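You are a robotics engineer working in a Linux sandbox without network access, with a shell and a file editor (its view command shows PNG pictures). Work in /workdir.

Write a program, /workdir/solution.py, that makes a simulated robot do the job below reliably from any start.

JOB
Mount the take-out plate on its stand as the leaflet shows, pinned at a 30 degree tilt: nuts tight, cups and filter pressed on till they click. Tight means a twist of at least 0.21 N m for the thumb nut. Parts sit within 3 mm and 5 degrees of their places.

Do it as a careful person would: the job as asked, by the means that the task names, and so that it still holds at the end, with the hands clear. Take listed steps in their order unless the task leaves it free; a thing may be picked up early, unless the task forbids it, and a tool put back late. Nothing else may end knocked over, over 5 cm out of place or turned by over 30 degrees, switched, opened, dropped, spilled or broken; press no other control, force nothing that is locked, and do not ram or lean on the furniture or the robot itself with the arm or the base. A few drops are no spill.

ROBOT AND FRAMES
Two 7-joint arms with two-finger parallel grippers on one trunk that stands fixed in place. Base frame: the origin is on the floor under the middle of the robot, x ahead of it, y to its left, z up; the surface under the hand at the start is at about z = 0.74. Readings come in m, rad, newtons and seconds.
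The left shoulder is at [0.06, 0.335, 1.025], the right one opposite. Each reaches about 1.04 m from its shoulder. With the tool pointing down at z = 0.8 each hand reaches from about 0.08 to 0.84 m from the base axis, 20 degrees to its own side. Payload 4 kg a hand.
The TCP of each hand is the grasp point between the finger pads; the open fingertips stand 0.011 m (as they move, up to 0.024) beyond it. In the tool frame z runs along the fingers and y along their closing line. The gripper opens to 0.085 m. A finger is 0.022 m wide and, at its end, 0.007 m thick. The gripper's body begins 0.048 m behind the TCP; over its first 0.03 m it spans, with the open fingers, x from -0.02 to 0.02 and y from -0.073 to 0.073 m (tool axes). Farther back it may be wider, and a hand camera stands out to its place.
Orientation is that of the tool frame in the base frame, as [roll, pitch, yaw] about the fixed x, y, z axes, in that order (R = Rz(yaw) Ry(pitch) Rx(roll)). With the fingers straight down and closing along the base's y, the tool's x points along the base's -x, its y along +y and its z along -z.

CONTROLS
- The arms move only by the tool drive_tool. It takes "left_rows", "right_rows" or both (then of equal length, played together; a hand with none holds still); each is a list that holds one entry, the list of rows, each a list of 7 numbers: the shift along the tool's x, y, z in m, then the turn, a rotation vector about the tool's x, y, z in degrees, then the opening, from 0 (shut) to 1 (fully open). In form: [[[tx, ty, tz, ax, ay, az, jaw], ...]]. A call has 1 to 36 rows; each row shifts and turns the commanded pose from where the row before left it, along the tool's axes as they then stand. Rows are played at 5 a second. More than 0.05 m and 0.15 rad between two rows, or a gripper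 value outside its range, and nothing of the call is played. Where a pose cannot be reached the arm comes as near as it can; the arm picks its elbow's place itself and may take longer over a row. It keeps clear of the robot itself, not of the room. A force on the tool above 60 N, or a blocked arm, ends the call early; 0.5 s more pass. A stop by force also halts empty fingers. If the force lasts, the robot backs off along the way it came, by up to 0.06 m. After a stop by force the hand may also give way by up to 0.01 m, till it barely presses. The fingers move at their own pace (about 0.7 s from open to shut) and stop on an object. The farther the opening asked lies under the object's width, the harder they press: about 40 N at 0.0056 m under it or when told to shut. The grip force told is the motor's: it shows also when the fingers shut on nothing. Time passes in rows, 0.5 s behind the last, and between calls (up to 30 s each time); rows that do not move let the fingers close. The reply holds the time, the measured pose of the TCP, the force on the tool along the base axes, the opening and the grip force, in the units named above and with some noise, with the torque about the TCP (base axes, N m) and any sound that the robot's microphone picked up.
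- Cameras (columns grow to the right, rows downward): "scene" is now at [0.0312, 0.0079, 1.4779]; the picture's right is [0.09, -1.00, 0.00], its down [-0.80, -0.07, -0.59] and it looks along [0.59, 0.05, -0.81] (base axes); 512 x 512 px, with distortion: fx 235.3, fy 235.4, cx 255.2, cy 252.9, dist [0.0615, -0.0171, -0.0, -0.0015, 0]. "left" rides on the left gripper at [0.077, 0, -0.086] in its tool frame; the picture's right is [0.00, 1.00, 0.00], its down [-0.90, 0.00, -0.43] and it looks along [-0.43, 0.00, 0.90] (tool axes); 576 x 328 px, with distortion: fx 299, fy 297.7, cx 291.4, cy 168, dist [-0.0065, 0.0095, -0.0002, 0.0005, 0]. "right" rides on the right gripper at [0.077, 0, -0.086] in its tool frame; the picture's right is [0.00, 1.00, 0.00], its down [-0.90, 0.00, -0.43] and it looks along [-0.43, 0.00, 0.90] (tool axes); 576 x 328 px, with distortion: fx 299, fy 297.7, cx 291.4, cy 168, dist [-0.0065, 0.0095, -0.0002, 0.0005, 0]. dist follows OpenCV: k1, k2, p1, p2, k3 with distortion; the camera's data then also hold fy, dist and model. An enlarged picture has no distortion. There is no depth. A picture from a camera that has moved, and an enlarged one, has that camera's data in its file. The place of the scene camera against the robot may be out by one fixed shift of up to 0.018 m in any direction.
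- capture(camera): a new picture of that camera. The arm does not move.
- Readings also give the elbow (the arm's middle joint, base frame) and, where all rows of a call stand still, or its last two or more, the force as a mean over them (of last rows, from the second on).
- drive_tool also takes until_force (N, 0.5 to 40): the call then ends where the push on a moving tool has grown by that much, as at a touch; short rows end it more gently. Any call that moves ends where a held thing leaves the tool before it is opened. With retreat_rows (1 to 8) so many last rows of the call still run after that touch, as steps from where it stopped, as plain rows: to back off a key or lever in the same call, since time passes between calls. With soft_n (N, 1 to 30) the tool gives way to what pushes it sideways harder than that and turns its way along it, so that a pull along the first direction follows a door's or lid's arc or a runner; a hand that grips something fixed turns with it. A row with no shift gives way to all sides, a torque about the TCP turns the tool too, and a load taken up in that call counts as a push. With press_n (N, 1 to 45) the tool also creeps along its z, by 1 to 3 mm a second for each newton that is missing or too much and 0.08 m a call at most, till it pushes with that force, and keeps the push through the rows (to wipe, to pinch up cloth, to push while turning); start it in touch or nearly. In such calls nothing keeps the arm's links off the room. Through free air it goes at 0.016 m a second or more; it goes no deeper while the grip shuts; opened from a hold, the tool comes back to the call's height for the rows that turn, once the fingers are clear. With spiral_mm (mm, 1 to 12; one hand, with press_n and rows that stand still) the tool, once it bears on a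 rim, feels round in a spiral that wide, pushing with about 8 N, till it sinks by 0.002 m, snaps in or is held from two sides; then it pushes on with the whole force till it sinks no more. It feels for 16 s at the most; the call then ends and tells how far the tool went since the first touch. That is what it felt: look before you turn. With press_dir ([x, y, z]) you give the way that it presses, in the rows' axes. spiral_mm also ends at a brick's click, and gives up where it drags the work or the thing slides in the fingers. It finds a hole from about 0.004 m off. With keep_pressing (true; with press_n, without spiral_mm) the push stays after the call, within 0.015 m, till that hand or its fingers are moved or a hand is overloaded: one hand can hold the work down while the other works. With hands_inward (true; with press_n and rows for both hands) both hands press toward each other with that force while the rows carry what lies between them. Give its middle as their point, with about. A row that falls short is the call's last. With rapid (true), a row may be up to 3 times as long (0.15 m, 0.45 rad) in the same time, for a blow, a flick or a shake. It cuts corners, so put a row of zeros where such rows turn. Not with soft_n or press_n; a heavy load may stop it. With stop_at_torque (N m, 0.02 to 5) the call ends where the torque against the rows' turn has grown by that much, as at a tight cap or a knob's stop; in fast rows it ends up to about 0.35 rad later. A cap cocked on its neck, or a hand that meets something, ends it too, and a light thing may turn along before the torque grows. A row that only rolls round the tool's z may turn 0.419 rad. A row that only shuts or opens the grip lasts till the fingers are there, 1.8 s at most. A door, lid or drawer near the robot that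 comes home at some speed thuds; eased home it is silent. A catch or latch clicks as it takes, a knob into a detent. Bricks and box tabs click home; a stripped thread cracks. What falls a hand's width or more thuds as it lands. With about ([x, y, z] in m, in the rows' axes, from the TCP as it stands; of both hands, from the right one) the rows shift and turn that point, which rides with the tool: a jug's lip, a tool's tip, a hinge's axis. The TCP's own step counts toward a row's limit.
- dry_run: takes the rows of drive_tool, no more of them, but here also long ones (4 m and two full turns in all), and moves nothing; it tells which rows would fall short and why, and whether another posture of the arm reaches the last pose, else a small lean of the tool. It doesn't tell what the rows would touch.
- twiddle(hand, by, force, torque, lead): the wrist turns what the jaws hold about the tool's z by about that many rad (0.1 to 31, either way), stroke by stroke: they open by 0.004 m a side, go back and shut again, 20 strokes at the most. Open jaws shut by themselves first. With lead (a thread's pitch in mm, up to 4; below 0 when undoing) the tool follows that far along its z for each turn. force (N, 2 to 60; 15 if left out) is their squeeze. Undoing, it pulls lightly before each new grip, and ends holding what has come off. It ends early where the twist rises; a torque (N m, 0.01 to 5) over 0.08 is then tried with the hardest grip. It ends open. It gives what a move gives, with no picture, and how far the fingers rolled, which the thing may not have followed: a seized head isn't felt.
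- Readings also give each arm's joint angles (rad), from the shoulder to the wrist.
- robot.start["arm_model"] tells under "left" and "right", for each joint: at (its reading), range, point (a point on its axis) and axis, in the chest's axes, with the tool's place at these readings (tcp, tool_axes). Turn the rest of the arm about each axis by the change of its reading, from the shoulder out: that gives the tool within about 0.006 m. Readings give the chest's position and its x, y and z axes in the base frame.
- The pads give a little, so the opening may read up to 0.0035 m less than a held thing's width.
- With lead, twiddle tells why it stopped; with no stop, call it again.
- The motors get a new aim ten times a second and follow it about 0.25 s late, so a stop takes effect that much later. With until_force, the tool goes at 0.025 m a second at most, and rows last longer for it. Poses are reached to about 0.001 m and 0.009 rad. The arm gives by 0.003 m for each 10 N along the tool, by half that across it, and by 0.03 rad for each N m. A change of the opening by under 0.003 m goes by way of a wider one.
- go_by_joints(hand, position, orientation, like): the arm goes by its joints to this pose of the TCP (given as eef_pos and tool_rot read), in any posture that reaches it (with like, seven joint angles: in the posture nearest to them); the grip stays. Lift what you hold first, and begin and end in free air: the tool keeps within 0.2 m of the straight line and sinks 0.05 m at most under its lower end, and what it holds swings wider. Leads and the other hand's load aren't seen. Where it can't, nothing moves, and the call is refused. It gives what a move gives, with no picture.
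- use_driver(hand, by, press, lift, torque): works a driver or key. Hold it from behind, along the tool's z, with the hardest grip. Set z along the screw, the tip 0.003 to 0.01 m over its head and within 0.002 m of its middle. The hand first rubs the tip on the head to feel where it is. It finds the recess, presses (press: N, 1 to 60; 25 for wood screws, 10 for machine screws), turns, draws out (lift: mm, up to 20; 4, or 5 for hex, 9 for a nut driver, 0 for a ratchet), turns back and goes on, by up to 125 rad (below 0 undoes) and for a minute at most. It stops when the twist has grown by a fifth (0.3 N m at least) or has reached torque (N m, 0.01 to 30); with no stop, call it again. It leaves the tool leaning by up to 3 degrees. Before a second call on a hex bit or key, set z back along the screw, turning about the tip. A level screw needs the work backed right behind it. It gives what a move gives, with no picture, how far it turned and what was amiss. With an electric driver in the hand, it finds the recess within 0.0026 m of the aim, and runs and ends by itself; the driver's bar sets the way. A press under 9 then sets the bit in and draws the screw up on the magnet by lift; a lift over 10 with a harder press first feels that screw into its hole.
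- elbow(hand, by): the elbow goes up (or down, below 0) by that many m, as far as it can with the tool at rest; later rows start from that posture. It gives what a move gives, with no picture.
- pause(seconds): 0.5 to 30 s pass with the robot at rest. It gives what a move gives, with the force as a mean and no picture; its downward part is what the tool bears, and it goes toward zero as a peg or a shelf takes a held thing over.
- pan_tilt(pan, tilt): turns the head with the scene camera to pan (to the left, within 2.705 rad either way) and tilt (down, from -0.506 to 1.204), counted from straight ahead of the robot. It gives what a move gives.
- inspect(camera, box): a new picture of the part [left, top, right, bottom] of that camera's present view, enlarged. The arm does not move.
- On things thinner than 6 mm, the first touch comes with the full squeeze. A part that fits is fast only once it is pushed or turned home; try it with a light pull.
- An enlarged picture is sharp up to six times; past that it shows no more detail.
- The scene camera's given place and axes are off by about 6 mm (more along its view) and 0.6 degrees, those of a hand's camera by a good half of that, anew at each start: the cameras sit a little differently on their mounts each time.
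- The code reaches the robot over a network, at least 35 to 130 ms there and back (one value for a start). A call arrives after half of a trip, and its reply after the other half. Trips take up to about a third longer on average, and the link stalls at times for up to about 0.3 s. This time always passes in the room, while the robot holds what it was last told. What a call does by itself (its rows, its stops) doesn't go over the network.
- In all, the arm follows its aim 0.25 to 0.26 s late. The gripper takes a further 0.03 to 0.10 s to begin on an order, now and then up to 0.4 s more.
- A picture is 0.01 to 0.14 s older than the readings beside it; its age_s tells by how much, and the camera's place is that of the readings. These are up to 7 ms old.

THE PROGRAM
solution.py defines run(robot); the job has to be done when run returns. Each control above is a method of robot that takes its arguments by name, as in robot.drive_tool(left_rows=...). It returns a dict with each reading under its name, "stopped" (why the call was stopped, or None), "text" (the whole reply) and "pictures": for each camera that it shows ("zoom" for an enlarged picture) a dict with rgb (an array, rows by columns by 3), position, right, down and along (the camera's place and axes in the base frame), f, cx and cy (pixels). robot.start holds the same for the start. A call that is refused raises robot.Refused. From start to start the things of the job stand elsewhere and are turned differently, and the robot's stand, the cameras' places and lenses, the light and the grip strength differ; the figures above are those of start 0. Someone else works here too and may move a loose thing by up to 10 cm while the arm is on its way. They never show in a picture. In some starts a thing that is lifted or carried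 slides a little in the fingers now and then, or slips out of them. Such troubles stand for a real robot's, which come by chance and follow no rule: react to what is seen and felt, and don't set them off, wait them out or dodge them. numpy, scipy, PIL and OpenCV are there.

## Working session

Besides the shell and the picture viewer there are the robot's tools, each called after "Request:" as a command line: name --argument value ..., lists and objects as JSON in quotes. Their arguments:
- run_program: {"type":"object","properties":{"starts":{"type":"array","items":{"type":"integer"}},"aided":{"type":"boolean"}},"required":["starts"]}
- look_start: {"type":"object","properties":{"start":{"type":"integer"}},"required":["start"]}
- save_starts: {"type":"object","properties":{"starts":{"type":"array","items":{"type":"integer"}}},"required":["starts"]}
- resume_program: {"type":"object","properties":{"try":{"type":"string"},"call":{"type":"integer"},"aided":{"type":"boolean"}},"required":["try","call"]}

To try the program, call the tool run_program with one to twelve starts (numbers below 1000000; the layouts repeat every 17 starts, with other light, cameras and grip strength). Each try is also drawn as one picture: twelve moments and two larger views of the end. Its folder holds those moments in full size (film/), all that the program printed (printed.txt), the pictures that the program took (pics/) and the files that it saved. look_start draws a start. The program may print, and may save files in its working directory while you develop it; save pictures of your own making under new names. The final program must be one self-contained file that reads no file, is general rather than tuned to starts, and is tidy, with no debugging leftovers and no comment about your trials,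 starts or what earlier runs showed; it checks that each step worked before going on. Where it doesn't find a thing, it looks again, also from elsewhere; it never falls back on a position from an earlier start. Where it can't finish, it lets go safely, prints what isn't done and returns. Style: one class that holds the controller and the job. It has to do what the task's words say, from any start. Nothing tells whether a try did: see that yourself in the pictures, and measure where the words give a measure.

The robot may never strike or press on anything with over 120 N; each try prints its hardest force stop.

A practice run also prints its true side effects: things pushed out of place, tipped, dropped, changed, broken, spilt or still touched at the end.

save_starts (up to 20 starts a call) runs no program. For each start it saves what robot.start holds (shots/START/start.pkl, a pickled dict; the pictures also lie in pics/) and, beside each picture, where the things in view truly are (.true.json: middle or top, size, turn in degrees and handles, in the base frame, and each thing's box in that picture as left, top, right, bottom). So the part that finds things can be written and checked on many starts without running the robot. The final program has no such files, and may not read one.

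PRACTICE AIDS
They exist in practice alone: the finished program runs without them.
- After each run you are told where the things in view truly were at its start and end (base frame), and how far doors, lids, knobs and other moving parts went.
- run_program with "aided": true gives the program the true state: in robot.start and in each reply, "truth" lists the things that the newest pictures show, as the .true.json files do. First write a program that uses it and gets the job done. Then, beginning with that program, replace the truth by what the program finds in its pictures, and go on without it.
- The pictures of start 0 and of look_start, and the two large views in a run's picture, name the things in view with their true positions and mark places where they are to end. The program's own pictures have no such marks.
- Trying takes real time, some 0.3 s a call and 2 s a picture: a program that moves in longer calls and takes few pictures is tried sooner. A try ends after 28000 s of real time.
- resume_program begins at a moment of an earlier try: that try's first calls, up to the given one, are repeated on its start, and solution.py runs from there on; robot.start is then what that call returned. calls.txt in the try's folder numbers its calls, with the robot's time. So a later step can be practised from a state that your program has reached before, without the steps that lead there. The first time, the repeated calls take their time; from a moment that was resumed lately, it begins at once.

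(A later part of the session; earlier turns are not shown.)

```bash
cd /workdir && ls && wc -l src/* && cat mk.sh ed.py && cat src/a_geometry.py src/b_robot.py src/c_things.py
```

```text
an.sh
ba.py
dev.py
devlib.py
e1.py
e2.py
e3.py
e4.py
e5.py
e6.py
e7.py
ed.py
ex.pkl
f1.txt
f2.txt
fake.py
fit_parts.py
fit_stand.py
fit_stand2.py
fk.sh
gather.py
gv.py
ho.pkl
lab.py
leaflets.pkl
lg.sh
mk.sh
mont.py
mounts.pkl
mounts_ref.pkl
nuts.pkl
parts_look.pkl
parts_zoom.pkl
pics
rec.py
runs
sh.py
shots
solution.py
src
src_v1
src_v2
src_v3
src_v4
standpar.pkl
start0
t_cal.py
t_cal2.py
t_chain.py
t_col.py
t_gather.py
t_gather2.py
t_guess.py
t_hold.py
t_hold2.py
t_kin.py
t_leaf.py
t_leaf2.py
t_mod.py
t_nut.py
t_ov.py
t_part.py
t_part2.py
t_pin.py
t_plan.py
t_prof.py
t_reach.py
t_reach2.py
t_reach3.py
t_seat.py
t_show.py
t_tilt.py
t_tone.py
t_x.py
tri.py
truths.py
v
x1.py
x2.py
  135 src/a_geometry.py
  114 src/b_robot.py
  137 src/c_things.py
  464 src/d_vision.py
  245 src/e_motion.py
  181 src/f_looking.py
  238 src/g_handling.py
  146 src/h_job.py
 1660 total
#!/bin/bash
# mk.sh dev [STOP] [RESUME] | final
cd /workdir
if [ "$1" = dev ]; then (cat src/*.py dev.py; echo "STOP=${2:-99}"; echo "RESUME='$3'"; echo "$4") > solution.py
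else cat src/*.py | grep -v "self.note(" | python -c "
import sys;print(sys.stdin.read().replace('\n    def note(self, *a, **k):\n        pass\n',''),end='')" > solution.py; fi
python -c "import solution" && wc -l solution.py
import glob
def rep(old,new,count=1):
    hits=[f for f in sorted(glob.glob('/workdir/src/*.py')) if old in open(f).read()]
    assert len(hits)==1 or (count==0 and hits),(hits,old[:80])
    for f in hits:
        s=open(f).read(); assert count==0 or s.count(old)==count,(s.count(old),old[:80]); open(f,'w').write(s.replace(old,new))
def fn(name,new):
    """replace a whole function or method"""
    import re
    for f in sorted(glob.glob('/workdir/src/*.py')):
        s=open(f).read(); m=re.search(r'^( *)def '+name+r'\(.*\n(?:(?:\1 +.*)?\n)*',s,re.M)
        if m:
            t=m.group(0); tail=t[len(t.rstrip('\n')):]
            open(f,'w').write(s[:m.start()]+(new.strip('\n')+tail if new.strip() else '')+s[m.end():]); return
    raise KeyError(name)
"""Mounts the take-out plate on its stand, pinned at 30 degrees, in the leaflet's order.

Lengths are in mm, angles in degrees (joint angles in rad), poses are 4 x 4 matrices.
The stand's frame lies on the table under the pivot: x away from the robot, y to its left.
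A part's frame lies at the end that goes in first, with z along the part.
"""
import contextlib
import heapq
import itertools
import re
from functools import partial
from types import SimpleNamespace

import cv2
import numpy as np
from numpy.linalg import inv, norm
from scipy.spatial.transform import Rotation

X, Y, Z = 0, 1, 2
HANDS = ("left", "right")
UP = np.array([0.0, 0.0, 1.0])


# ---------------------------------------------------------------- poses and solids

def unit(v):
    return v / np.maximum(norm(v, axis=-1, keepdims=True), 1e-9)


def shift(x=0.0, y=0.0, z=0.0):
    offset = np.stack(np.broadcast_arrays(x, y, z), -1)
    pose = np.tile(np.eye(4), offset.shape[:-1] + (1, 1))
    pose[..., :3, 3] = offset
    return pose


def turn(axis, degrees):
    angle = np.radians(degrees)
    pose = np.tile(np.eye(4), np.shape(angle) + (1, 1))
    i, j = (axis + 1) % 3, (axis + 2) % 3
    pose[..., i, i] = pose[..., j, j] = np.cos(angle)
    pose[..., j, i], pose[..., i, j] = np.sin(angle), -np.sin(angle)
    return pose


def placed(position, rotation):
    pose = shift(*position)
    pose[:3, :3] = rotation.as_matrix()
    return pose


def pointing(position, axis):
    """A pose with its z along the axis and its y level."""
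    axis = unit(np.asarray(axis, float))
    azimuth, slope = np.degrees([np.arctan2(axis[Y], axis[X]), np.arccos(np.clip(axis[Z], -1, 1))])
    return shift(*position) @ turn(Z, azimuth) @ turn(Y, slope)


def from_step(step):
    """The pose for a shift and a rotation vector in rad."""
    return placed(step[:3], Rotation.from_rotvec(step[3:]))


def to_step(pose):
    return np.r_[pose[:3, 3], Rotation.from_matrix(pose[:3, :3]).as_rotvec()]


def apart(a, b):
    """How far two poses differ, with a degree counted as half a mm."""
    return norm(to_step(inv(a) @ b) * (1, 1, 1, 29, 29, 29))


def spaced(poses, stride, angle):
    """Poses along a path, at most a stride and an angle in rad apart, without its first one."""
    steps = np.array([to_step(inv(a) @ b) for a, b in zip(poses, poses[1:])])
    ends = np.cumsum(np.r_[0, np.maximum(norm(steps[:, :3], axis=1) / stride, norm(steps[:, 3:], axis=1) / angle)])
    stops = np.interp(np.linspace(0, ends[-1], int(ends[-1]) + 2)[1:-1], ends, range(len(poses)))
    return [poses[int(k)] @ from_step(steps[int(k)] * (k % 1)) for k in stops] + [poses[-1]]


def carry(pose, points):
    """Points (n x 3, or one) of a pose's frame, in the frame that the pose is given in."""
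    points = np.asarray(points, float)
    moved = np.atleast_2d(points) @ np.swapaxes(pose[..., :3, :3], -1, -2) + pose[..., None, :3, 3]
    return moved[..., 0, :] if points.ndim == 1 else moved


def angle_between(a, b):
    return np.degrees(np.arccos(np.clip((unit(a) * unit(b)).sum(-1), -1, 1)))


def grid(*values):
    """All combinations of the values, one column for each."""
    return np.array(list(itertools.product(*values)), float)


def block(pose, low, high, rounding=0.0):
    """A box whose upright edges are rounded."""
    low, high = np.array(low, float), np.array(high, float)
    return SimpleNamespace(pose=pose @ shift(*(low + high) / 2), half=abs(high - low) / 2, rounding=rounding)


def drum(pose, radius, bottom, top):
    return block(pose, (-radius, -radius, bottom), (radius, radius, top), radius)


def distance(points, solids):
    """How far each point is from the nearest solid; below zero inside."""
    flat = points.reshape(-1, 3).astype(np.float32)
    least = np.full(len(flat), 1e4, np.float32)
    for solid in solids:
        pose, (a, b, c) = solid.pose.astype(np.float32), solid.half.astype(np.float32)
        x, y, z = abs(pose[:3, :3].T @ (flat - pose[:3, 3]).T)
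        side = outside(x - a + solid.rounding, y - b + solid.rounding) - solid.rounding
        least = np.minimum(least, outside(side, z - c))
    return least.reshape(points.shape[:-1])


def outside(a, b):
    return np.sqrt(np.maximum(a, 0) ** 2 + np.maximum(b, 0) ** 2) + np.minimum(np.maximum(a, b), 0)


def hidden(points, eyes, solids):
    """Whether a solid, taken as a box, lies between each point and its eye."""
    covered = np.zeros(np.broadcast_shapes(np.shape(points), np.shape(eyes))[:-1], bool)
    for solid in solids:
        start = carry(inv(solid.pose), points)
        ray = carry(inv(solid.pose), eyes) - start + 1e-9
        half = solid.half - 1
        first, second = (-half - start) / ray, (half - start) / ray
        enters, leaves = np.minimum(first, second).max(-1), np.maximum(first, second).min(-1)
        covered |= (enters < leaves) & (leaves > 0) & (enters < 1)
    return covered


# ---------------------------------------------------------------- the robot's body

FULL_GAP = 85.0
CAMERA_MOUNT = shift(77, 0, -86) @ turn(Z, 90) @ turn(X, -25.5)
HEAD_POLE = drum(np.eye(4), 70, 0, 1600)
STEEPEST = 65.0
SWIVELS = np.radians(np.arange(-75, 76, 15))


def fingertip(gap):
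    """How far the fingertips stand beyond the TCP."""
    return np.sqrt(57.5 ** 2 - (gap / 2 - 5.5) ** 2) - 33


def hand_balls(gap):
    """Balls (x, y, z, radius) that cover the fingers, the gripper, its camera and the wrist."""
    half, tip = gap / 2, fingertip(gap)
    finger = [(x, half + y, tip, 0) for x in (-11, 0, 11) for y in (0, 7)]
    finger += [(x, half + y, tip - z, 3.5) for x in (-8, 0, 8) for y, z in ((3.5, 4), (11, 8))]
    finger += [(x, half + 7.5, tip - z, 7) for x in (-5, 5) for z in (14, 22, 30, 39)]
    finger += [(x, half + 13, tip - 52, 14) for x in (-5, 5)]
    finger += list(np.linspace((0, half + 13, tip - 52, 16), (0, 44 + half / 5, -75, 22), 4)[1:])
    finger += [(0, 20, -72, 24), (58, 26, -155, 28)]
    body = [(0, 0, -110, 44), (0, 0, -145, 46), (79, 0, -99, 27), (50, 0, -115, 20), (-38, 0, -102, 25),
            (0, 0, -190, 50), (0, 0, -245, 52), (0, 0, -310, 70)]
    return np.vstack([finger, np.array(finger) * (1, -1, 1, 1), body])


def finger_solids(tool, gap):
    """The fingers as their own hand's camera sees them."""
    half, tip = gap / 2, fingertip(gap)
    boxes = [((-11.7, half - 0.5, tip - 45), (11.7, half + 8, tip + 0.7)), ((-12, half, tip - 45), (9, half + 14, tip - 6)),
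             ((-15, half, -60), (15, half + 30, tip - 39)), ((-20, 0, -70), (20, 75, tip - 55))]
    return [block(tool @ turn(Z, side), *box) for side in (0, 180) for box in boxes]


def make_arm(model, chest, tool):
    """An arm's chain of joints from the robot's own account of it."""
    points = carry(chest, 1000 * np.array(model["point"]))
    axes = unit(np.array(model["axis"]) @ chest[:3, :3].T)
    joints = [np.eye(4)] + [pointing(p, a) for p, a in zip(points, axes)] + [tool]
    spans = (np.diff([points[0], points[1], points[3], points[5], tool[:3, 3]], axis=0) * axes[::2]).sum(1)
    signs = np.ones(7)
    signs[::2] = np.sign(spans)
    chain = np.eye(4)
    for k, angle in enumerate(np.degrees(signs * model["at"])):
        chain = chain @ turn(Y if k % 2 else Z, angle)
    rest = inv(chain) @ tool
    return SimpleNamespace(links=[inv(a) @ b for a, b in zip(joints, joints[1:])], at=np.array(model["at"]),
                           limits=np.array(model["range"]).T, shoulder=points[0] + spans[0] * axes[0],
                           lengths=abs(spans[1:]), signs=signs, roll=np.arctan2(rest[Y, X], rest[X, X]))


def joint_frames(arm, angles):
    """The poses of the seven joints and, last, of the tool."""
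    frames = [np.eye(4)]
    for k in range(7):
        frames.append(frames[-1] @ arm.links[k] @ turn(Z, np.degrees(angles[..., k] - arm.at[k])))
    return np.stack(frames[1:] + [frames[-1] @ arm.links[7]])


def solve_joints(arm, pose, angles):
    """Joint angles near the given ones that bring the tool as near as they can to the pose."""
    for _ in range(15):
        frames = joint_frames(arm, angles)
        local = inv(frames[7]) @ frames[:7]
        jacobian = np.hstack([np.cross(local[:, :3, 3], local[:, :3, Z]), 300 * local[:, :3, Z]]).T
        miss = to_step(inv(frames[7]) @ pose) * (1, 1, 1, 300, 300, 300)
        step = jacobian.T @ np.linalg.solve(jacobian @ jacobian.T + 200 * np.eye(6), miss)
        angles = np.clip(angles + step / max(1, 4 * abs(step).max()), arm.limits[0] + 0.1, arm.limits[1] - 0.1)
    return angles


def postures(arm, poses, near, tie):
    """For each tool pose the easiest posture, tied so strongly to a near one, and its cost, infinite out of reach."""
    upper, fore, hand = arm.lengths
    wrist = carry(poses, (0, 0, -hand)) - arm.shoulder
    span = norm(wrist, axis=1, keepdims=True)
    along = np.minimum((upper ** 2 + span ** 2 - fore ** 2) / (2 * span), upper)
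    side = unit(np.cross(wrist, UP))
    bend = np.cos(SWIVELS)[:, None, None] * np.cross(side, unit(wrist)) + np.sin(SWIVELS)[:, None, None] * side
    elbow = along * unit(wrist) + np.sqrt(upper ** 2 - along ** 2) * bend
    chain, angles = np.eye(4), []
    for link in (unit(elbow), unit(wrist - elbow), poses[:, :3, Z], poses[:, :3, X]):
        x, y, z = np.moveaxis((link[..., None, :] @ chain[..., :3, :3])[..., 0, :], -1, 0)
        angles += [np.arctan2(y, x), np.arccos(np.clip(z, -1, 1))]
        chain = chain @ turn(Z, np.degrees(angles[-2])) @ turn(Y, np.degrees(angles[-1]))
    angles = np.stack(angles[:6] + [angles[6] - arm.roll], -1)
    for k in (1, 5):
        flipped = angles.copy()
        flipped[..., k] *= -1
        flipped[..., [k - 1, k + 1]] += np.pi
        angles = np.concatenate([angles, flipped])
    angles = (angles * arm.signs + np.pi) % (2 * np.pi) - np.pi
    room = np.minimum(angles - arm.limits[0], arm.limits[1] - angles)
    cost = (6 * (np.maximum(0.55 - room, 0) ** 2).sum(-1) + 0.6 * np.tile(SWIVELS, 4)[:, None] ** 2
            + 3 * np.maximum(0.4 - abs(angles[..., 5]), 0) + 0.08 * (angles[..., [2, 4]] ** 2).sum(-1)
            + tie * norm((angles - near) * (1, 1, 1, 1, 1, 1, 0.5), axis=-1))
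    cost[(room.min(-1) < 0.15) | (abs(angles[..., [2, 4]]).max(-1) > 2)] = np.inf
    best, each = cost.argmin(0), np.arange(len(poses))
    return angles[best, each], cost[best, each]


def clearance(poses, balls, solids):
    """How far from the solids each ball is that rides with each pose."""
    return distance(carry(poses, balls[:, :3]), solids) - balls[:, 3]


def link_points(frames):
    """Points along the upper arm and the forearm."""
    shoulder, elbow, wrist = frames[[1, 3, 5]][..., :3, 3]
    return np.concatenate([np.linspace(shoulder, elbow, 6), np.linspace(elbow, wrist, 5)[1:]])


# ---------------------------------------------------------------- the things of the job

TABLE = 740.0
SUPPORTS = TABLE + np.array([0, 10])
TRAYS, CLUTTER, LIFT = 20.0, 40.0, 60.0
TILT = 30.0
PIVOT = shift(z=95)
GREEN_BOXES = [((-80, -170, 0), (60, 170, 12)), ((-75, -156, 12), (35, -140, 115)), ((-35, 140, 12), (35, 156, 115))]
CRADLE_BOXES = [((-26, -138, -14), (26, 138, 0)), ((-68, -168, -8), (14, -158, 16)),
                ((-20, 126, 0), (20, 138, 18)), ((-20, -138, 0), (20, -126, 18))]
BOLTS = shift(*grid((-62, 42), (-110, 110), (12,)).T)
LEVER = shift(0, 165, -4) @ turn(Y, 18)
KNOB, KNOB_WIDTH = ((80, 6), (87, 11.5), (111, 11.5), (118, 7.5)), 24.0
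THREAD, PITCH, TIGHT = 8.0, 1.25, 0.3
LEAFLET_LEAN = turn(Y, 28)


def cradle_on(stand, tilt):
    """The middle of the cradle's top face."""
    return stand @ PIVOT @ turn(Y, -tilt) @ shift(z=-4)


def stand_solids(stand, tilt):
    """The stand with its cradle and studs; the lever comes last."""
    cradle = cradle_on(stand, tilt)
    return ([block(stand, *box) for box in GREEN_BOXES] + [block(cradle, *box) for box in CRADLE_BOXES]
            + [drum(cradle @ shift(y=y), 4, 0, 21) for y in (-42, 42)]
            + [drum(stand @ bolt, 5, 0, 5) for bolt in BOLTS]
            + [drum(cradle @ LEVER, 12.5, -12, 119)])


def round_kind(name, colour, profile, grip, width, mark, leans, bores=(), credible=0.55):
    """A round part by its (height, radius) profile.

    It is gripped between two heights, with the tool leaning from its axis by one of the leans when it is fitted.
    Its colour shows most at the height of its mark. A fit to pictures counts from the credible score on.
    """
    return SimpleNamespace(name=name, colour=colour, profile=profile, grip=grip, width=width, mark=mark, leans=leans,
                           bores=dict(bores), credible=credible, length=profile[-1][0], radius=max(r for _, r in profile))


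PIN = round_kind("index pin", "red", ((0, 3), (2, 4), (25, 4), (25, 10.2), (51.5, 10.2), (53, 8.6)),
                 grip=(25, 53), width=20, mark=39, leans=(75, 90, 60, 45))
NUT = round_kind("thumb nut", "brass", ((0, 9), (5, 9), (6, 13.5), (17, 13.2)),
                 grip=(5, 17), width=28, mark=10, leans=(0,), bores={0: 4.2, 17: 4.2})
DOWEL = round_kind("dowel", "grey", ((0, 3), (2, 4), (18, 4), (18, 7), (34, 7)),
                   grip=(18, 34), width=14, mark=32, leans=(0, 15, 30, 45, 60), credible=0.45)
FILTER = round_kind("filter", "blue", ((0, 11), (26, 11), (28, 9)),
                    grip=(2, 26), width=22, mark=14, leans=(0, 15, 30, 45, 60), bores={0: 4})
CUP = round_kind("cup", "black", ((0, 8), (9.3, 8), (12.5, 10.4), (16, 7.8), (19.5, 10.4), (21.9, 8.1), (27, 11.1)),
                 grip=(10, 27), width=20, mark=14, leans=(0, 15, 30, 45, 60))
PLATE = SimpleNamespace(name="plate", colour="grey", width=54, mark=8, leans=(0,), credible=0.6, length=8, radius=130)
PLATE_RIM = np.array([(27, -58), (27, 58), (50, 86), (50, 119), (-50, 119), (-50, 86),
                      (-27, 58), (-27, -58), (-50, -86), (-50, -119), (50, -119), (50, -86)], float)
NIPPLES = np.vstack([(0, 0, 12), grid((-35, 0, 35), (-103, 103), (12,))])
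PLATE_BALLS = np.vstack([grid((-45, 0, 45), (-114, -88, 88, 114), (4,), (7,)), grid((-23, 23), (-55, 0, 55), (4,), (5,))])


def make_seat(kind, pose, stroke, name):
    """A part's place on the cradle; the part can first touch it a stroke away."""
    return SimpleNamespace(name=name, kind=kind, pose=pose, stroke=stroke)


SIDES = (("left", 1), ("right", -1))
SEATS = ([make_seat(PIN, shift(-55, -143, 4) @ turn(X, 90), 25, "index pin"), make_seat(PLATE, np.eye(4), 21, "plate")]
         + [make_seat(NUT, shift(0, 42 * y, 8), 13, f"{side} thumb nut") for side, y in SIDES]
         + [make_seat(DOWEL, shift(0, 73 * y, -10), 18, f"{side} dowel") for side, y in SIDES]
         + [make_seat(FILTER, shift(0, 0, 12), 10, "filter")]
         + [make_seat(CUP, shift(x, 103 * y, 12), 10, f"{row} {side} cup")
            for side, y in SIDES for row, x in (("middle", 0), ("front", -35), ("rear", 35))])
KINDS = (PIN, PLATE, NUT, DOWEL, FILTER, CUP)


def part_solids(kind, pose):
    if kind is PLATE:
        ends = [block(pose @ turn(Z, end), (-half, start, 0), (half, 119, 8))
                for end in (0, 180) for half, start in ((27, 0), (39, 64), (50, 78))]
        return ends + [drum(pose @ shift(*p), r, -4, top) for p in NIPPLES for r, top in ((8, 0), (4, 10))]
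    return [drum(pose, kind.profile[1][1], 0, kind.length), drum(pose, kind.radius, kind.grip[0], kind.length)]


def part_balls(kind, pose):
    balls = PLATE_BALLS if kind is PLATE else np.array([(0, 0, z, r) for z, r in kind.profile])
    return np.c_[carry(pose, balls[:, :3]), balls[:, 3]]


def holds(kind, leans):
    """Ways to hold a part: the tool's poses in its frame, how far they lean from its axis, and their costs."""
    tip = fingertip(kind.width)
    if kind is PLATE:
        poses = shift(z=tip + np.array([0, 2.5])) @ turn(Z, 90) @ turn(Y, 180)
        return SimpleNamespace(poses=poses, leans=np.zeros(2), costs=np.array([0, 4]), width=kind.width)
    lean, bite, aside = grid(np.unique(np.outer(leans, (-1, 1))), range(-4, 9, 2), range(-9, 10, 3)).T
    poses = shift(z=np.mean(kind.grip)) @ turn(Y, 180 - lean) @ shift(aside, 0, bite - tip)
    x, _, z = np.moveaxis(carry(inv(poses), np.linspace(*kind.grip, 20)[:, None] * UP), -1, 0)
    clasped = np.clip(np.minimum(11 - abs(x), tip - z) / 6, 0, 1).mean(1) * np.ptp(kind.grip)
    costs = np.maximum(min(np.ptp(kind.grip), 18) - 3 - clasped, 0) / 3 + 1.5 * np.maximum(6 - clasped, 0)
    costs += abs(aside) / 9 + abs(abs(lean) - kind.leans[0]) / 20
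    keep = (clasped > 3) & ((lean != 0) | (aside == 0))
    return SimpleNamespace(poses=poses[keep], leans=lean[keep], costs=costs[keep], width=kind.width)


def stances(kind):
    """A round part's poses on the ground: standing, lying on either side, and upside down."""
    lying = shift(z=kind.width / 2) @ turn(Y, 90) @ turn(Z, [0, 180]) @ shift(z=-kind.mark)
    return np.array([np.eye(4), *lying, shift(z=kind.length) @ turn(Y, 180)])


def workable(tools, width):
    """Whether the hand comes from above and keeps off the ground, at tool poses over the ground."""
    balls = hand_balls(width + 10)
    lowest = (carry(tools, balls[:, :3])[..., Z] - 1.1 * balls[:, 3]).min(-1)
    return (lowest > 2) & (angle_between(tools[..., :3, Z], -UP) < STEEPEST)


def lifting(directions):
    """Ways off the ground along the directions."""
    return LIFT * directions / np.maximum(directions[..., 2:], 0.6)


def righting_holds(kind):
    """The best holds, one for each lean, that take a lying part so that it can be stood up or, the pin, fitted."""
    grips = holds(kind, range(30, 91, 15))
    order = np.argsort(grips.costs)
    suits = workable(stances(kind) @ grips.poses[order, None], kind.width)
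    order = order[suits[:, 1:3].any(1) & (suits[:, 0] | (kind is PIN))]
    return grips.poses[order[np.unique(grips.leans[order], return_index=True)[1]]]


def end_holds(kind):
    """Ways to hold a lying part between its two ends, for when there is no room for a finger at its side."""
    lean, side, bite, aside = grid(range(-60, 61, 15), (-90, 90), (3, 5, 8), (-7, 0, 7)).T
    poses = (shift(z=kind.length / 2) @ turn(Z, lean) @ turn(Y, 90) @ turn(Z, side)
             @ shift(aside, 0, bite - fingertip(kind.length)))
    return SimpleNamespace(poses=poses, leans=lean, costs=16 - bite / 2 + abs(aside) / 5, width=kind.length)
```

```bash
cd /workdir && cat src/d_vision.py
```

```text
# ---------------------------------------------------------------- pictures

GAMMA = 2.2


def make_view(picture, camera, covers=()):
    """An undistorted picture with its camera's pose; the covers are solids that stand in its way."""
    focal = np.array([picture["f"], picture.get("fy", picture["f"])])
    centre = np.array([picture["cx"], picture["cy"]]) - 0.5
    matrix = np.array([[focal[0], 0, centre[0]], [0, focal[1], centre[1]], [0, 0, 1]])
    rgb = cv2.undistort(np.asarray(picture["rgb"], np.uint8), matrix, np.array(picture.get("dist", [0] * 5), float))
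    light = cv2.GaussianBlur((np.float32(rgb) / 255) ** GAMMA, (0, 0), 0.7)
    view = SimpleNamespace(light=light, rgb=255 * light ** (1 / GAMMA), focal=focal, centre=centre, camera=camera)
    view.clear = np.pad(np.float32(~covered_by(view, covers))[3:-3, 3:-3], 3)
    return view


def project(view, points):
    local = carry(inv(view.camera), points)
    return local[..., :2] / np.maximum(local[..., 2:], 1) * view.focal + view.centre


def pixels_per_mm(view, points):
    return view.focal[0] / np.maximum(carry(inv(view.camera), points)[..., Z], 1)


def rays(view, pixels):
    flat = (pixels - view.centre) / view.focal
    return unit(np.concatenate([flat, np.ones_like(flat[..., :1])], -1) @ view.camera[:3, :3].T)


def at_height(view, pixels, height):
    """The points that the pixels show, were they that high over the table."""
    ray = rays(view, pixels)
    return view.camera[:3, 3] + ray * (TABLE + height - view.camera[Z, 3]) / np.minimum(ray[..., 2:], -1e-3)


def sample(image, pixels):
    flat = pixels.reshape(-1, pixels.shape[-2], 2).astype(np.float32)
    values = cv2.remap(np.asarray(image, np.float32), flat, None, cv2.INTER_LINEAR)
    return values.reshape(pixels.shape[:-1] + image.shape[2:])


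def covered_by(view, solids, margin=0.0):
    """Where the solids, grown by the margin, lie in the picture."""
    mask = np.zeros(view.rgb.shape[:2], np.uint8)
    rim = turn(Z, np.arange(15, 360, 30))[:, :3, X]
    for solid in solids:
        ring = np.sign(rim) * (solid.half - solid.rounding) + rim * (solid.rounding + margin)
        height = (solid.half[Z] + margin) * UP
        points = carry(solid.pose, np.vstack(np.linspace(ring - height, ring + height, 5)))
        points = points[carry(inv(view.camera), points)[:, Z] > 10]
        if len(points) > 2:
            cv2.fillConvexPoly(mask, cv2.convexHull(np.int32(16 * project(view, points))), 1, shift=4)
    return mask > 0


def greenness(view):
    red, green, blue = np.log(np.moveaxis(view.rgb, -1, 0) + 12)
    return green - (red + blue) / 2


def match(template, pose, reach, swing):
    """Slides and turns a pose till the template fits best; also gives the score.

    The template lists a view, an image made of it, and the points that should lie where that image is high.
    """
    x, y, yaw = grid(*[np.linspace(-1, 1, 13)] * 3).T
    for scale in (1, 0.3, 0.1):
        poses = pose @ shift(x * reach * scale, y * reach * scale) @ turn(Z, yaw * swing * scale)
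        score = 0
        for view, image, points in template:
            blur = min((reach * scale / 15 + 1.5) * pixels_per_mm(view, pose[:3, 3]), 20)
            image = cv2.GaussianBlur(np.float32(image * view.clear), (0, 0), blur)
            score = score + sample(image, project(view, carry(poses, points))).mean(1)
        pose = poses[score.argmax()]
    return pose, score.max()


# ---------------------------------------------------------------- edges, and poses fitted to them

def line(first, last, count):
    """Points of an edge, each followed by the edge's direction."""
    points = np.linspace(first, last, count + 2)
    return np.hstack([points[1:-1], unit(np.diff(points, axis=0))[1:]])


def circle(pose, radius, count=24):
    rim = pose @ turn(Z, np.arange(count) * 360 / count) @ shift(x=radius)
    return np.hstack([rim[:, :3, 3], rim[:, :3, Y]])


RIM = circle(np.eye(4), 1)


def carry_edges(pose, edges):
    return np.hstack([carry(pose, edges[:, :3]), edges[:, 3:] @ pose[:3, :3].T])


def box_edges(low, high, bevel, eye):
    """The outline of a box with rounded edges."""
    edges, middle = [np.zeros((0, 6))], np.add(low, high) / 2
    for a, b in itertools.combinations(grid(*zip(low, high)), 2):
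        outward = np.sign(a - middle) * (a == b)
        if np.count_nonzero(outward) == 2 and np.sum((eye - a) * outward > 0) == 1:
            graze = unit(np.cross(b - a, eye - a))
            inset = bevel * (graze * np.sign(graze @ outward) - outward)
            edges.append(line(a + inset, b + inset, int(norm(b - a) / 7)))
    return np.vstack(edges)


def revolved(profile, eye):
    """The rims and the outline that the eye sees of a round body with this (height, radius) profile."""
    heights, radii = np.transpose(profile)
    edges = [RIM * (r, r, 0, 1, 1, 1) + (0, 0, z, 0, 0, 0) for z, r in profile]
    for (z0, r0), (z1, r1) in zip(profile, profile[1:]):
        facing = (r0 + (r1 - r0) * (eye[Z] - z0) / max(z1 - z0, 0.1)) / max(norm(eye[:2]), 0.1)
        if z1 - z0 > 3 and abs(facing) < 1:
            side = line((r0, 0, z0), (r1, 0, z1), int((z1 - z0) / 2))
            edges += [carry_edges(pose, side)
                      for pose in turn(Z, np.degrees(np.arctan2(eye[Y], eye[X]) + np.arccos(facing) * np.array([-1, 1])))]
    edges = np.vstack(edges)
    way = edges[:, :3] + unit(eye - edges[:, :3]) * np.linspace(0.7, 7, 30)[:, None, None] ** 2
    return edges[~(np.hypot(way[..., X], way[..., Y]) < np.interp(way[..., Z], heights, radii, 0, 0) - 0.05).any(0)]


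def seen_from(pose, outline, eye):
    """An outline given in its own frame, for an eye in the frame that the pose is given in."""
    return carry_edges(pose, outline(carry(inv(pose), eye)))


def cradle_outline(eye):
    return np.vstack([box_edges(*box, 0.3, eye) for box in CRADLE_BOXES[:2]] + [seen_from(LEVER, partial(revolved, KNOB), eye)])


def stand_outline(tilt, eye):
    edges = [box_edges(*box, bevel, eye) for box, bevel in zip(GREEN_BOXES, (0, 0.5, 3))]
    edges[1:] = [upright[upright[:, Z] > 15] for upright in edges[1:]]
    edges += [circle(PIVOT @ turn(Y, -mark) @ shift(-55, y) @ turn(X, 90), 4.3, 10)
              for mark in (0, 30, 60) for y in (-156, -140)]
    edges += [seen_from(bolt, partial(revolved, ((0, 6.4), (4.6, 6.4))), eye)[::2] for bolt in BOLTS]
    return np.vstack(edges + [seen_from(cradle_on(np.eye(4), tilt), cradle_outline, eye)])


def plate_outline(eye):
    edges = [circle(shift(0, y, 8), radius, 12) for y, radius in ((-73, 4.2), (-42, 4.5), (42, 4.5), (73, 4.2))]
    for a, b in zip(PLATE_RIM, np.roll(PLATE_RIM, -1, axis=0)):
        edges.append(line((*a, 8), (*b, 8), int(norm(b - a) / 5)))
    edges += [seen_from(shift(*p), partial(revolved, ((0, 4), (9, 4))), eye)[::3] for p in NIPPLES]
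    return np.vstack(edges)


def part_outline(kind, eye):
    if kind is PLATE:
        return plate_outline(eye)
    bores = [circle(shift(z=z), radius, 12) for z, radius in kind.bores.items() if (eye[Z] > z) == (z > 0)]
    return np.vstack([revolved(kind.profile, eye)] + bores)


def in_sight(view, edges, solids):
    clear = sample(view.clear, project(view, edges[:, :3])) > 0.99
    return edges[clear & ~hidden(edges[:, :3], view.camera[:3, 3], solids)]


def find_edges(view, edges, reach):
    """For each model edge, the plane through the camera and the nearest strong edge seen, and its strength."""
    if not len(edges):
        return np.zeros((0, 3)), np.zeros(0)
    pixels = project(view, edges[:, :3])
    along = unit(project(view, edges[:, :3] + 0.1 * edges[:, 3:]) - pixels)
    across = along[:, ::-1] * (1, -1)
    span = np.clip(reach * pixels_per_mm(view, edges[:, :3]), 1.5, 60)[:, None]
    steps = np.arange(-np.ceil(span.max()) - 1, np.ceil(span.max()) + 1.1, 0.5)
    probes = pixels[:, None] + across[:, None] * steps[:, None]
    profile = sum(sample(view.light, probes + k * along[:, None]) for k in (-1.5, 0, 1.5)) / 3
    slope = norm(profile[:, 2:] - profile[:, :-2], axis=2)
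    before, here, after, steps = slope[:, :-2], slope[:, 1:-1], slope[:, 2:], steps[2:-2]
    level = 255 * (profile[:, 2:-2].mean(2) + 1e-4) ** (1 / GAMMA)
    contrast = here * 255 / GAMMA * (level / 255) ** (1 - GAMMA) / (level + 60)
    contrast *= (here >= np.maximum(before, after)) & (abs(steps) <= span)
    best = np.arange(len(edges)), (np.sqrt(contrast) * np.exp(-0.5 * (steps / span) ** 2)).argmax(1)
    fine = (before - after)[best] / np.minimum((before - 2 * here + after)[best], -1e-6) / 4
    found = pixels + across * (steps[best[1]] + np.clip(fine, -0.5, 0.5))[:, None]
    strength = np.clip(contrast[best] / 0.06 - 0.3, 0, 1) * (sample(view.clear, found) > 0.99)
    return unit(np.cross(rays(view, found), rays(view, found + along))), strength


def edge_equations(view, edges, reach):
    """The planes of the edges found, how far the model's points miss them, and weights against strays."""
    normals, strength = find_edges(view, edges, reach)
    miss = ((edges[:, :3] - view.camera[:3, 3]) * normals).sum(1)
    return normals, miss, strength / (1 + (miss / max(reach / 3, 0.3)) ** 2)


def leverage(pose, points, normals):
    """How far points move along the normals for a small step of the pose that they ride with."""
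    normals = normals @ pose[:3, :3]
    return np.hstack([normals, np.cross(carry(inv(pose), points), normals)])


def fit(views, outline, pose, spread, reaches, solids=()):
    """Fits a pose to the edges in the views; spread tells how far it may stray along and about its own axes.

    Also gives the share of the model's edges that were found.
    """
    first, stiffness = pose, np.diag(1 / np.r_[spread[:3], np.radians(spread[3:])] ** 2)
    for reach in reaches:
        matrix, pull, weights = stiffness, stiffness @ to_step(inv(first) @ pose), []
        for view in views:
            edges = in_sight(view, seen_from(pose, outline, view.camera[:3, 3]), solids)
            normals, miss, weight = edge_equations(view, edges, reach)
            jacobian = leverage(pose, edges[:, :3], normals)
            weighted = jacobian.T * weight * 4 / reach ** 2
            matrix, pull = matrix + weighted @ jacobian, pull + weighted @ miss
            weights.extend(weight)
        pose = pose @ from_step(-np.linalg.solve(matrix, pull))
    return pose, np.sum(weights) / (len(weights) + 5)


def fit_mount(views, tools, stand, tilt, spread):
    """Fits a hand camera's mount, and the stand's pose with it, to views from several tool poses."""
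    first, mount = stand, CAMERA_MOUNT
    stiffness = np.diag(1 / np.r_[spread[:3], np.radians(spread[3:]), [3] * 3, [0.002] * 3] ** 2)
    for reach in (14, 14, 10, 10, 7, 7, 5, 3, 2, 2, 1.5, 1, 1, 1):
        matrix, weights = stiffness, []
        pull = stiffness @ np.r_[to_step(inv(first) @ stand), to_step(inv(CAMERA_MOUNT) @ mount)]
        for view, tool in zip(views, tools):
            view.camera = tool @ mount
            edges = seen_from(stand, partial(stand_outline, tilt), view.camera[:3, 3])
            edges = in_sight(view, edges, stand_solids(stand, tilt))
            normals, miss, weight = edge_equations(view, edges, reach)
            jacobian = np.hstack([leverage(stand, edges[:, :3], normals), -leverage(view.camera, edges[:, :3], normals)])
            weighted = jacobian.T * weight * 4 / reach ** 2
            matrix, pull = matrix + weighted @ jacobian, pull + weighted @ miss
            weights.extend(weight)
        step = -np.linalg.solve(matrix, pull)
        stand, mount = stand @ from_step(step[:6]), mount @ from_step(step[6:])
    return mount, stand, np.mean(weights)


# ---------------------------------------------------------------- finding things

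def match_stand(views, stand, reach, swing):
    """The stand's rough pose from where the pictures are green, and how well it matches."""
    frame = np.vstack([grid(np.linspace(-77, 57, 8), np.linspace(-167, 167, 14), (12,)),
                       grid((-72, -20, 32), (-156, -140), (30, 70, 112)), grid((-32, 32), (140, 156), (30, 70, 112))])
    around = np.vstack([grid((-84, 64), np.linspace(-170, 170, 12), (12,)), grid(np.linspace(-80, 60, 10), (-174, 174), (12,)),
                        grid((-23, 23), np.linspace(-135, 135, 10), (91,))])
    template = []
    for view, (points, sign) in itertools.product(views, ((frame, 1), (around, -1))):
        seen = ~hidden(points, carry(inv(stand), view.camera[:3, 3]), stand_solids(np.eye(4), 0))
        template.append((view, sign * (greenness(view) > 0.35) / len(views), points[seen]))
    return match(template, stand, reach, swing)


def spot_stand(view):
    """The stand, if one of the picture's green patches has its shape."""
    _, _, stats, centres = cv2.connectedComponentsWithStats(np.uint8(greenness(view) > 0.35))
    found = [(None, 0.5)]
    for k in 1 + np.argsort(-stats[1:, cv2.CC_STAT_AREA])[:3]:
        x, y, _ = at_height(view, centres[k], 25)
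        found.append(match_stand([view], shift(x, y, TABLE) @ turn(Z, np.degrees(np.arctan2(y, x))), 80, 50))
    return max(found, key=lambda pair: pair[1])[0]


def spot_leaflet(view, stand):
    """The leaflet's foot, from the pattern of green drawings on it."""
    drawings = [(150, 215), (48, 215), (-18, 220), (-150, 207), (180, 112), (52, 120), (-18, 112), (-150, 120),
                (100, 33), (-96, 27), (-25, 50), (-165, 20)]
    blanks = [(y, z) for y in range(-200, 201, 100) for z in (170, 280)] + [(180, 50), (25, 50), (100, 245), (-90, 220)]
    green = greenness(view)
    green = (green > np.median(green) + 0.1) & ~covered_by(view, stand_solids(stand, 0), 8)
    template = [(view, sign * green, carry(LEAFLET_LEAN, np.insert(points, 0, 0, axis=1)))
                for points, sign in ((drawings, 1), (blanks, -1))]
    found = [match(template, stand @ shift(x, y), 70, 35) for x, y in grid((100, 200, 300), range(-300, 301, 120))]
    return max([(None, 0.3)] + found, key=lambda pair: pair[1])[0]


def table_tone(views, stand):
    """The table's colour, as the views show it round the stand."""
    points = carry(stand, grid(range(-180, 121, 15), range(-400, 401, 15), (0,)))
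    tones = []
    for view in views:
        pixels = project(view, points[~hidden(points, view.camera[:3, 3], stand_solids(stand, 0))])
        tones.extend(np.log(sample(view.rgb, pixels)[sample(view.clear, pixels) > 0.99] + 2))
    warmth = np.dot(tones, (1, 0, -1))
    return np.median(np.array(tones)[warmth >= np.median(warmth)], 0)


def sort_colours(view, tone, fixtures):
    """Gives the view a mask for each colour, judged against the table's tone, outside the known fixtures."""
    red, green, blue = np.moveaxis(np.log(view.rgb + 2) - tone, -1, 0)
    bright, cool, leafy = (red + green + blue) / 3, blue - red, green - (red + blue) / 2
    grey = (abs(leafy + 0.04) < 0.11) & (bright > -0.7) & (cool < 0.55) & ((cool > 0.11) | (view.rgb.min(2) > 245))
    brass = (cool < -0.35) & (leafy > -0.05) & (red > green - 0.15)
    glare = (bright > 0.4) & (cool < 0.1) & (leafy > -0.02) & (cv2.dilate(np.uint8(brass), np.ones((25, 25))) > 0)
    masks = dict(table=(abs(leafy) < 0.06) & (abs(cool) < 0.1) & (bright > -0.9) & (bright < 0.45) & ~grey,
                 black=(bright < -0.7) & (abs(leafy + 0.06) < 0.16) & (cool > 0.11) & (cool < 0.6),
                 grey=grey & ~glare, brass=brass | glare,
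                 blue=(cool > 0.7) & (blue > green + 0.15), red=(red - green > 0.5) & (leafy < -0.15))
    view.free = (view.clear > 0) & ~covered_by(view, fixtures, 2)
    view.all_colours, view.colours = masks, {name: mask & view.free for name, mask in masks.items()}


def spots(view, colour, least, most):
    """The pixels at the middles of patches of a colour whose half width, in mm, is within the bounds."""
    mask = np.uint8(view.colours[colour])
    cv2.drawContours(mask, cv2.findContours(mask, cv2.RETR_EXTERNAL, cv2.CHAIN_APPROX_SIMPLE)[0], -1, 1, cv2.FILLED)
    depth = cv2.distanceTransform(mask, cv2.DIST_L2, 5)
    inside = np.argwhere(mask)[:, ::-1]
    peaks = np.argwhere((depth > 2) & (depth == cv2.dilate(depth, np.ones((7, 7)))))
    found = []
    for row, column in sorted(peaks, key=lambda peak: -depth[tuple(peak)]):
        middle = np.array([column, row], float)
        scale = pixels_per_mm(view, at_height(view, middle, 20))
        if least < depth[row, column] / scale < most and all(norm(middle - other) > 1.2 * most * scale for other in found):
            for _ in range(3):
                middle = inside[norm(inside - middle, axis=1) < 1.15 * most * scale].mean(0)
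            away = norm(inside - middle, axis=1) / (most * scale)
            if np.sum((away > 1.3) & (away < 1.64)) < 0.35 * np.pi * (most * scale) ** 2:
                found.append(middle)
    return np.reshape(found, (-1, 2))


def patch_length(view, colour, pixel):
    """How long, in pixels, the patch of a colour round a pixel is."""
    outlines = cv2.findContours(np.uint8(view.colours[colour]), cv2.RETR_LIST, cv2.CHAIN_APPROX_SIMPLE)[0]
    nearest = min(outlines, key=lambda outline: abs(cv2.pointPolygonTest(outline, pixel.tolist(), True)))
    return 2 * cv2.minEnclosingCircle(nearest)[1]


def spot_plate(view):
    """The plate's rough pose, if the picture has brass spots in the pattern of its nipples."""
    points = at_height(view, spots(view, "brass", 4, 11), 26)
    found = [(None, 3.6)]
    for middle, end in itertools.permutations(points, 2):
        if abs(norm(end - middle) - 103) < 10:
            pose = pointing(middle - 14 * UP, end - middle) @ turn(Y, -90) @ turn(Z, 90)
            miss = norm(carry(pose, NIPPLES)[:, None, :2] - points[:, :2], axis=2).min(1)
            found.append((pose, np.exp(-(miss / 12) ** 2).sum()))
    return max(found, key=lambda pair: pair[1])[0]


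def part_spots(view, kind):
    """The pixels where a part of a kind may lie; a lying dowel shows only as a thin gleam."""
    if kind is PLATE:
        pose = spot_plate(view)
        return np.zeros((0, 2)) if pose is None else project(view, carry(pose, [(0, 0, PLATE.mark)]))
    return spots(view, kind.colour, (0.35 if kind is DOWEL else 0.58) * kind.radius, 1.4 * kind.radius)


def spot_tilt(views, stand):
    """The cradle's tilt, and the share of its edges that were found."""
    outline, found = partial(seen_from, shift(z=-4), cradle_outline), []
    for guess in range(-6, 70, 6):
        pose, share = fit(views, outline, stand @ PIVOT @ turn(Y, -guess), (0.01, 0.01, 0.01, 0.01, 4, 0.01),
                          (6, 4, 3, 2, 1.5, 1), stand_solids(stand, guess)[:-1])
        found.append((-np.degrees(to_step(inv(stand) @ pose)[3 + Y]), share))
    return max(found, key=lambda pair: pair[1])


def crossing(views, pixels):
    """The point nearest to the rays through one pixel of each view."""
    eyes = np.array([view.camera[:3, 3] for view in views])
    across = np.array([np.eye(3) - np.outer(rays(view, p), rays(view, p)) for view, p in zip(views, pixels)])
    return np.linalg.lstsq(across.sum(0), np.einsum("nij,nj->i", across, eyes), rcond=None)[0]


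def crowding(views, points):
    """For each point, from 0 to 1, how much it looks in all the views as if something lay there."""
    height, signs = points[..., Z] - TABLE, []
    for view in views:
        parts = sum(view.colours[colour] for colour in ("black", "brass", "blue", "red"))
        pixels = project(view, points)
        signs.append(sample(parts, pixels) * (height < 40)
                     + sample(view.colours["grey"], pixels) * np.interp(height, (12, 20, 36), (1, 0.3, 0.2), right=0))
    return np.min(signs, axis=0)


def beyond_outline(view, kind, pose, least=0.0):
    """How many mm each pixel lies outside a part's outline, leaving out what has less than the least radius."""
    shape = np.zeros(view.clear.shape, np.uint8)
    if kind is PLATE:
        cv2.fillPoly(shape, [np.int32(16 * project(view, carry(pose, np.insert(PLATE_RIM, 2, 6, axis=1))))], 1, shift=4)
    else:
        rims = [project(view, carry(pose, RIM[:, :3] * r + z * UP)) for z, r in kind.profile if r > least]
        for pair in zip(rims, rims[1:]):
            cv2.fillConvexPoly(shape, cv2.convexHull(np.int32(16 * np.vstack(pair))), 1, shift=4)
    depths = [cv2.distanceTransform(side, cv2.DIST_L2, 3).clip(0, 999) for side in (1 - shape, shape)]
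    return (depths[0] - depths[1]) / pixels_per_mm(view, pose[:3, 3])


def colour_share(view, colour, zone):
    return np.sum(view.colours[colour] & zone) / (np.sum(view.free & zone) + 5)


def colour_fit(view, kind, pose):
    """How much more of the part's colour lies just inside its outline than just outside."""
    beyond = beyond_outline(view, kind, pose, 5)
    return colour_share(view, kind.colour, abs(beyond + 0.8) < 0.8) - colour_share(view, kind.colour, abs(beyond - 0.8) < 0.8)


def credit(views, kind, pose, solids):
    """How surely the views show a loose part in a pose: it has its edges and its colour, and ends where it should."""
    score = fit_part(views, kind, pose, [0.1] * 6, [1], solids)[1]
    for view in views:
        beyond = beyond_outline(view, kind, pose)
        score += 0.5 * colour_share(view, kind.colour, beyond < -0.5) / len(views)
        score -= (0.5 if kind is PLATE else 1.5) * colour_share(view, kind.colour, abs(beyond - 2.5) < 1.5) / len(views)
    return score


def fit_part(views, kind, pose, spread, reaches, solids=()):
    """Fits a part, turning it about its mark."""
    down = shift(z=-kind.mark)
    pose, share = fit(views, partial(seen_from, down, partial(part_outline, kind)), pose @ inv(down), spread, reaches, solids)
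    return pose @ down, share


def fit_held(view, kind, pose, pads):
    """Fits a part that may have slid or turned between the pads, as far as one picture can show that."""
    pivot = pads @ turn(Y, -angle_between(pads[:3, Z], (pads - view.camera)[:3, 3]))
    outline = partial(seen_from, inv(pivot) @ pose, partial(part_outline, kind))
    found = [fit([view], outline, guess, (2, 0.1, 0.2, 0.1, 6, 0.1), (4, 3, 2, 1.5, 1, 0.7, 0.7))
             for guess in pivot @ np.vstack([shift(x=[0, -3, 3]), turn(Y, [-35, -15, 15, 35])])]
    slid, share = max(found, key=lambda pair: pair[1] - apart(pair[0], pivot) / 150)
    unmoved = fit([view], outline, pivot, (0.2, 0.1, 0.2, 0.1, 0.4, 0.1), (1, 0.7, 0.7))[1]
    return (slid @ inv(pivot) @ pose, share) if share > unmoved + 0.15 else (pose, unmoved)


def settle(views, kind, pose, solids, rise=4.0, rock=0.3):
    """Fits a loose part that may rise and rock by so much; also scores how well the pose explains the views."""
    upward = abs(pose[Z, :3])
    spread = np.r_[4 * (1 - upward) + rise * upward, 15 * upward + rock * (1 - upward)]
    if kind is PLATE:
        return fit_part(views, kind, pose, spread, (8, 6, 4, 3, 2, 1.5, 1, 1), solids)
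    pose, share = fit_part(views, kind, pose, np.r_[spread[:5], 0.01], (5, 4, 3, 3, 2, 2, 1.5, 1, 1), solids)
    spine = carry(pose, np.linspace(3, kind.length - 3, 12)[:, None] * UP)
    bare = np.mean([sample(view.colours["table"], project(view, spine)) for view in views]) * (upward[Z] < 0.7)
    return pose, share + np.mean([colour_fit(view, kind, pose) for view in views]) - bare


def underside(kind, pose):
    """The height of a round part's lowest point."""
    return min(carry(pose, [(0, 0, 0), (0, 0, kind.length)])[:, Z]) - kind.width / 2 * abs(pose[Z, X])


def guess_part(views, kind, points, solids):
    """Tries a round part standing, upside down and lying, with some spot of it at one of the points; gives the best pose."""
    found = []
    for share, point in itertools.product((kind.mark / kind.length, 0.5, 0.75, 0.25), points):
        for axis in [UP, -UP, *turn(Z, np.arange(0, 360, 20))[:, :3, X]]:
            found.append(settle(views, kind, pointing(point - share * kind.length * axis, axis), solids))
        pose, score = max(found, key=lambda p: p[1] + 0.02 * p[0][Z, Z] - max(0, TABLE - 2 - underside(kind, p[0])) / 30)
        if score > 0.75:
            break
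    propped = settle(views, kind, pose, solids, rock=15)
    if propped[1] > score + 0.15:
        return propped[0]
    on_base = distance(np.r_[carry(pose, kind.mark * UP)[:2], TABLE + 1], solids[:1]) < 0
    sink = min(underside(kind, pose) - (np.array([TABLE + 12]) if on_base else SUPPORTS), key=abs)
    return shift(z=-sink * (abs(sink) < 3.5)) @ pose
```

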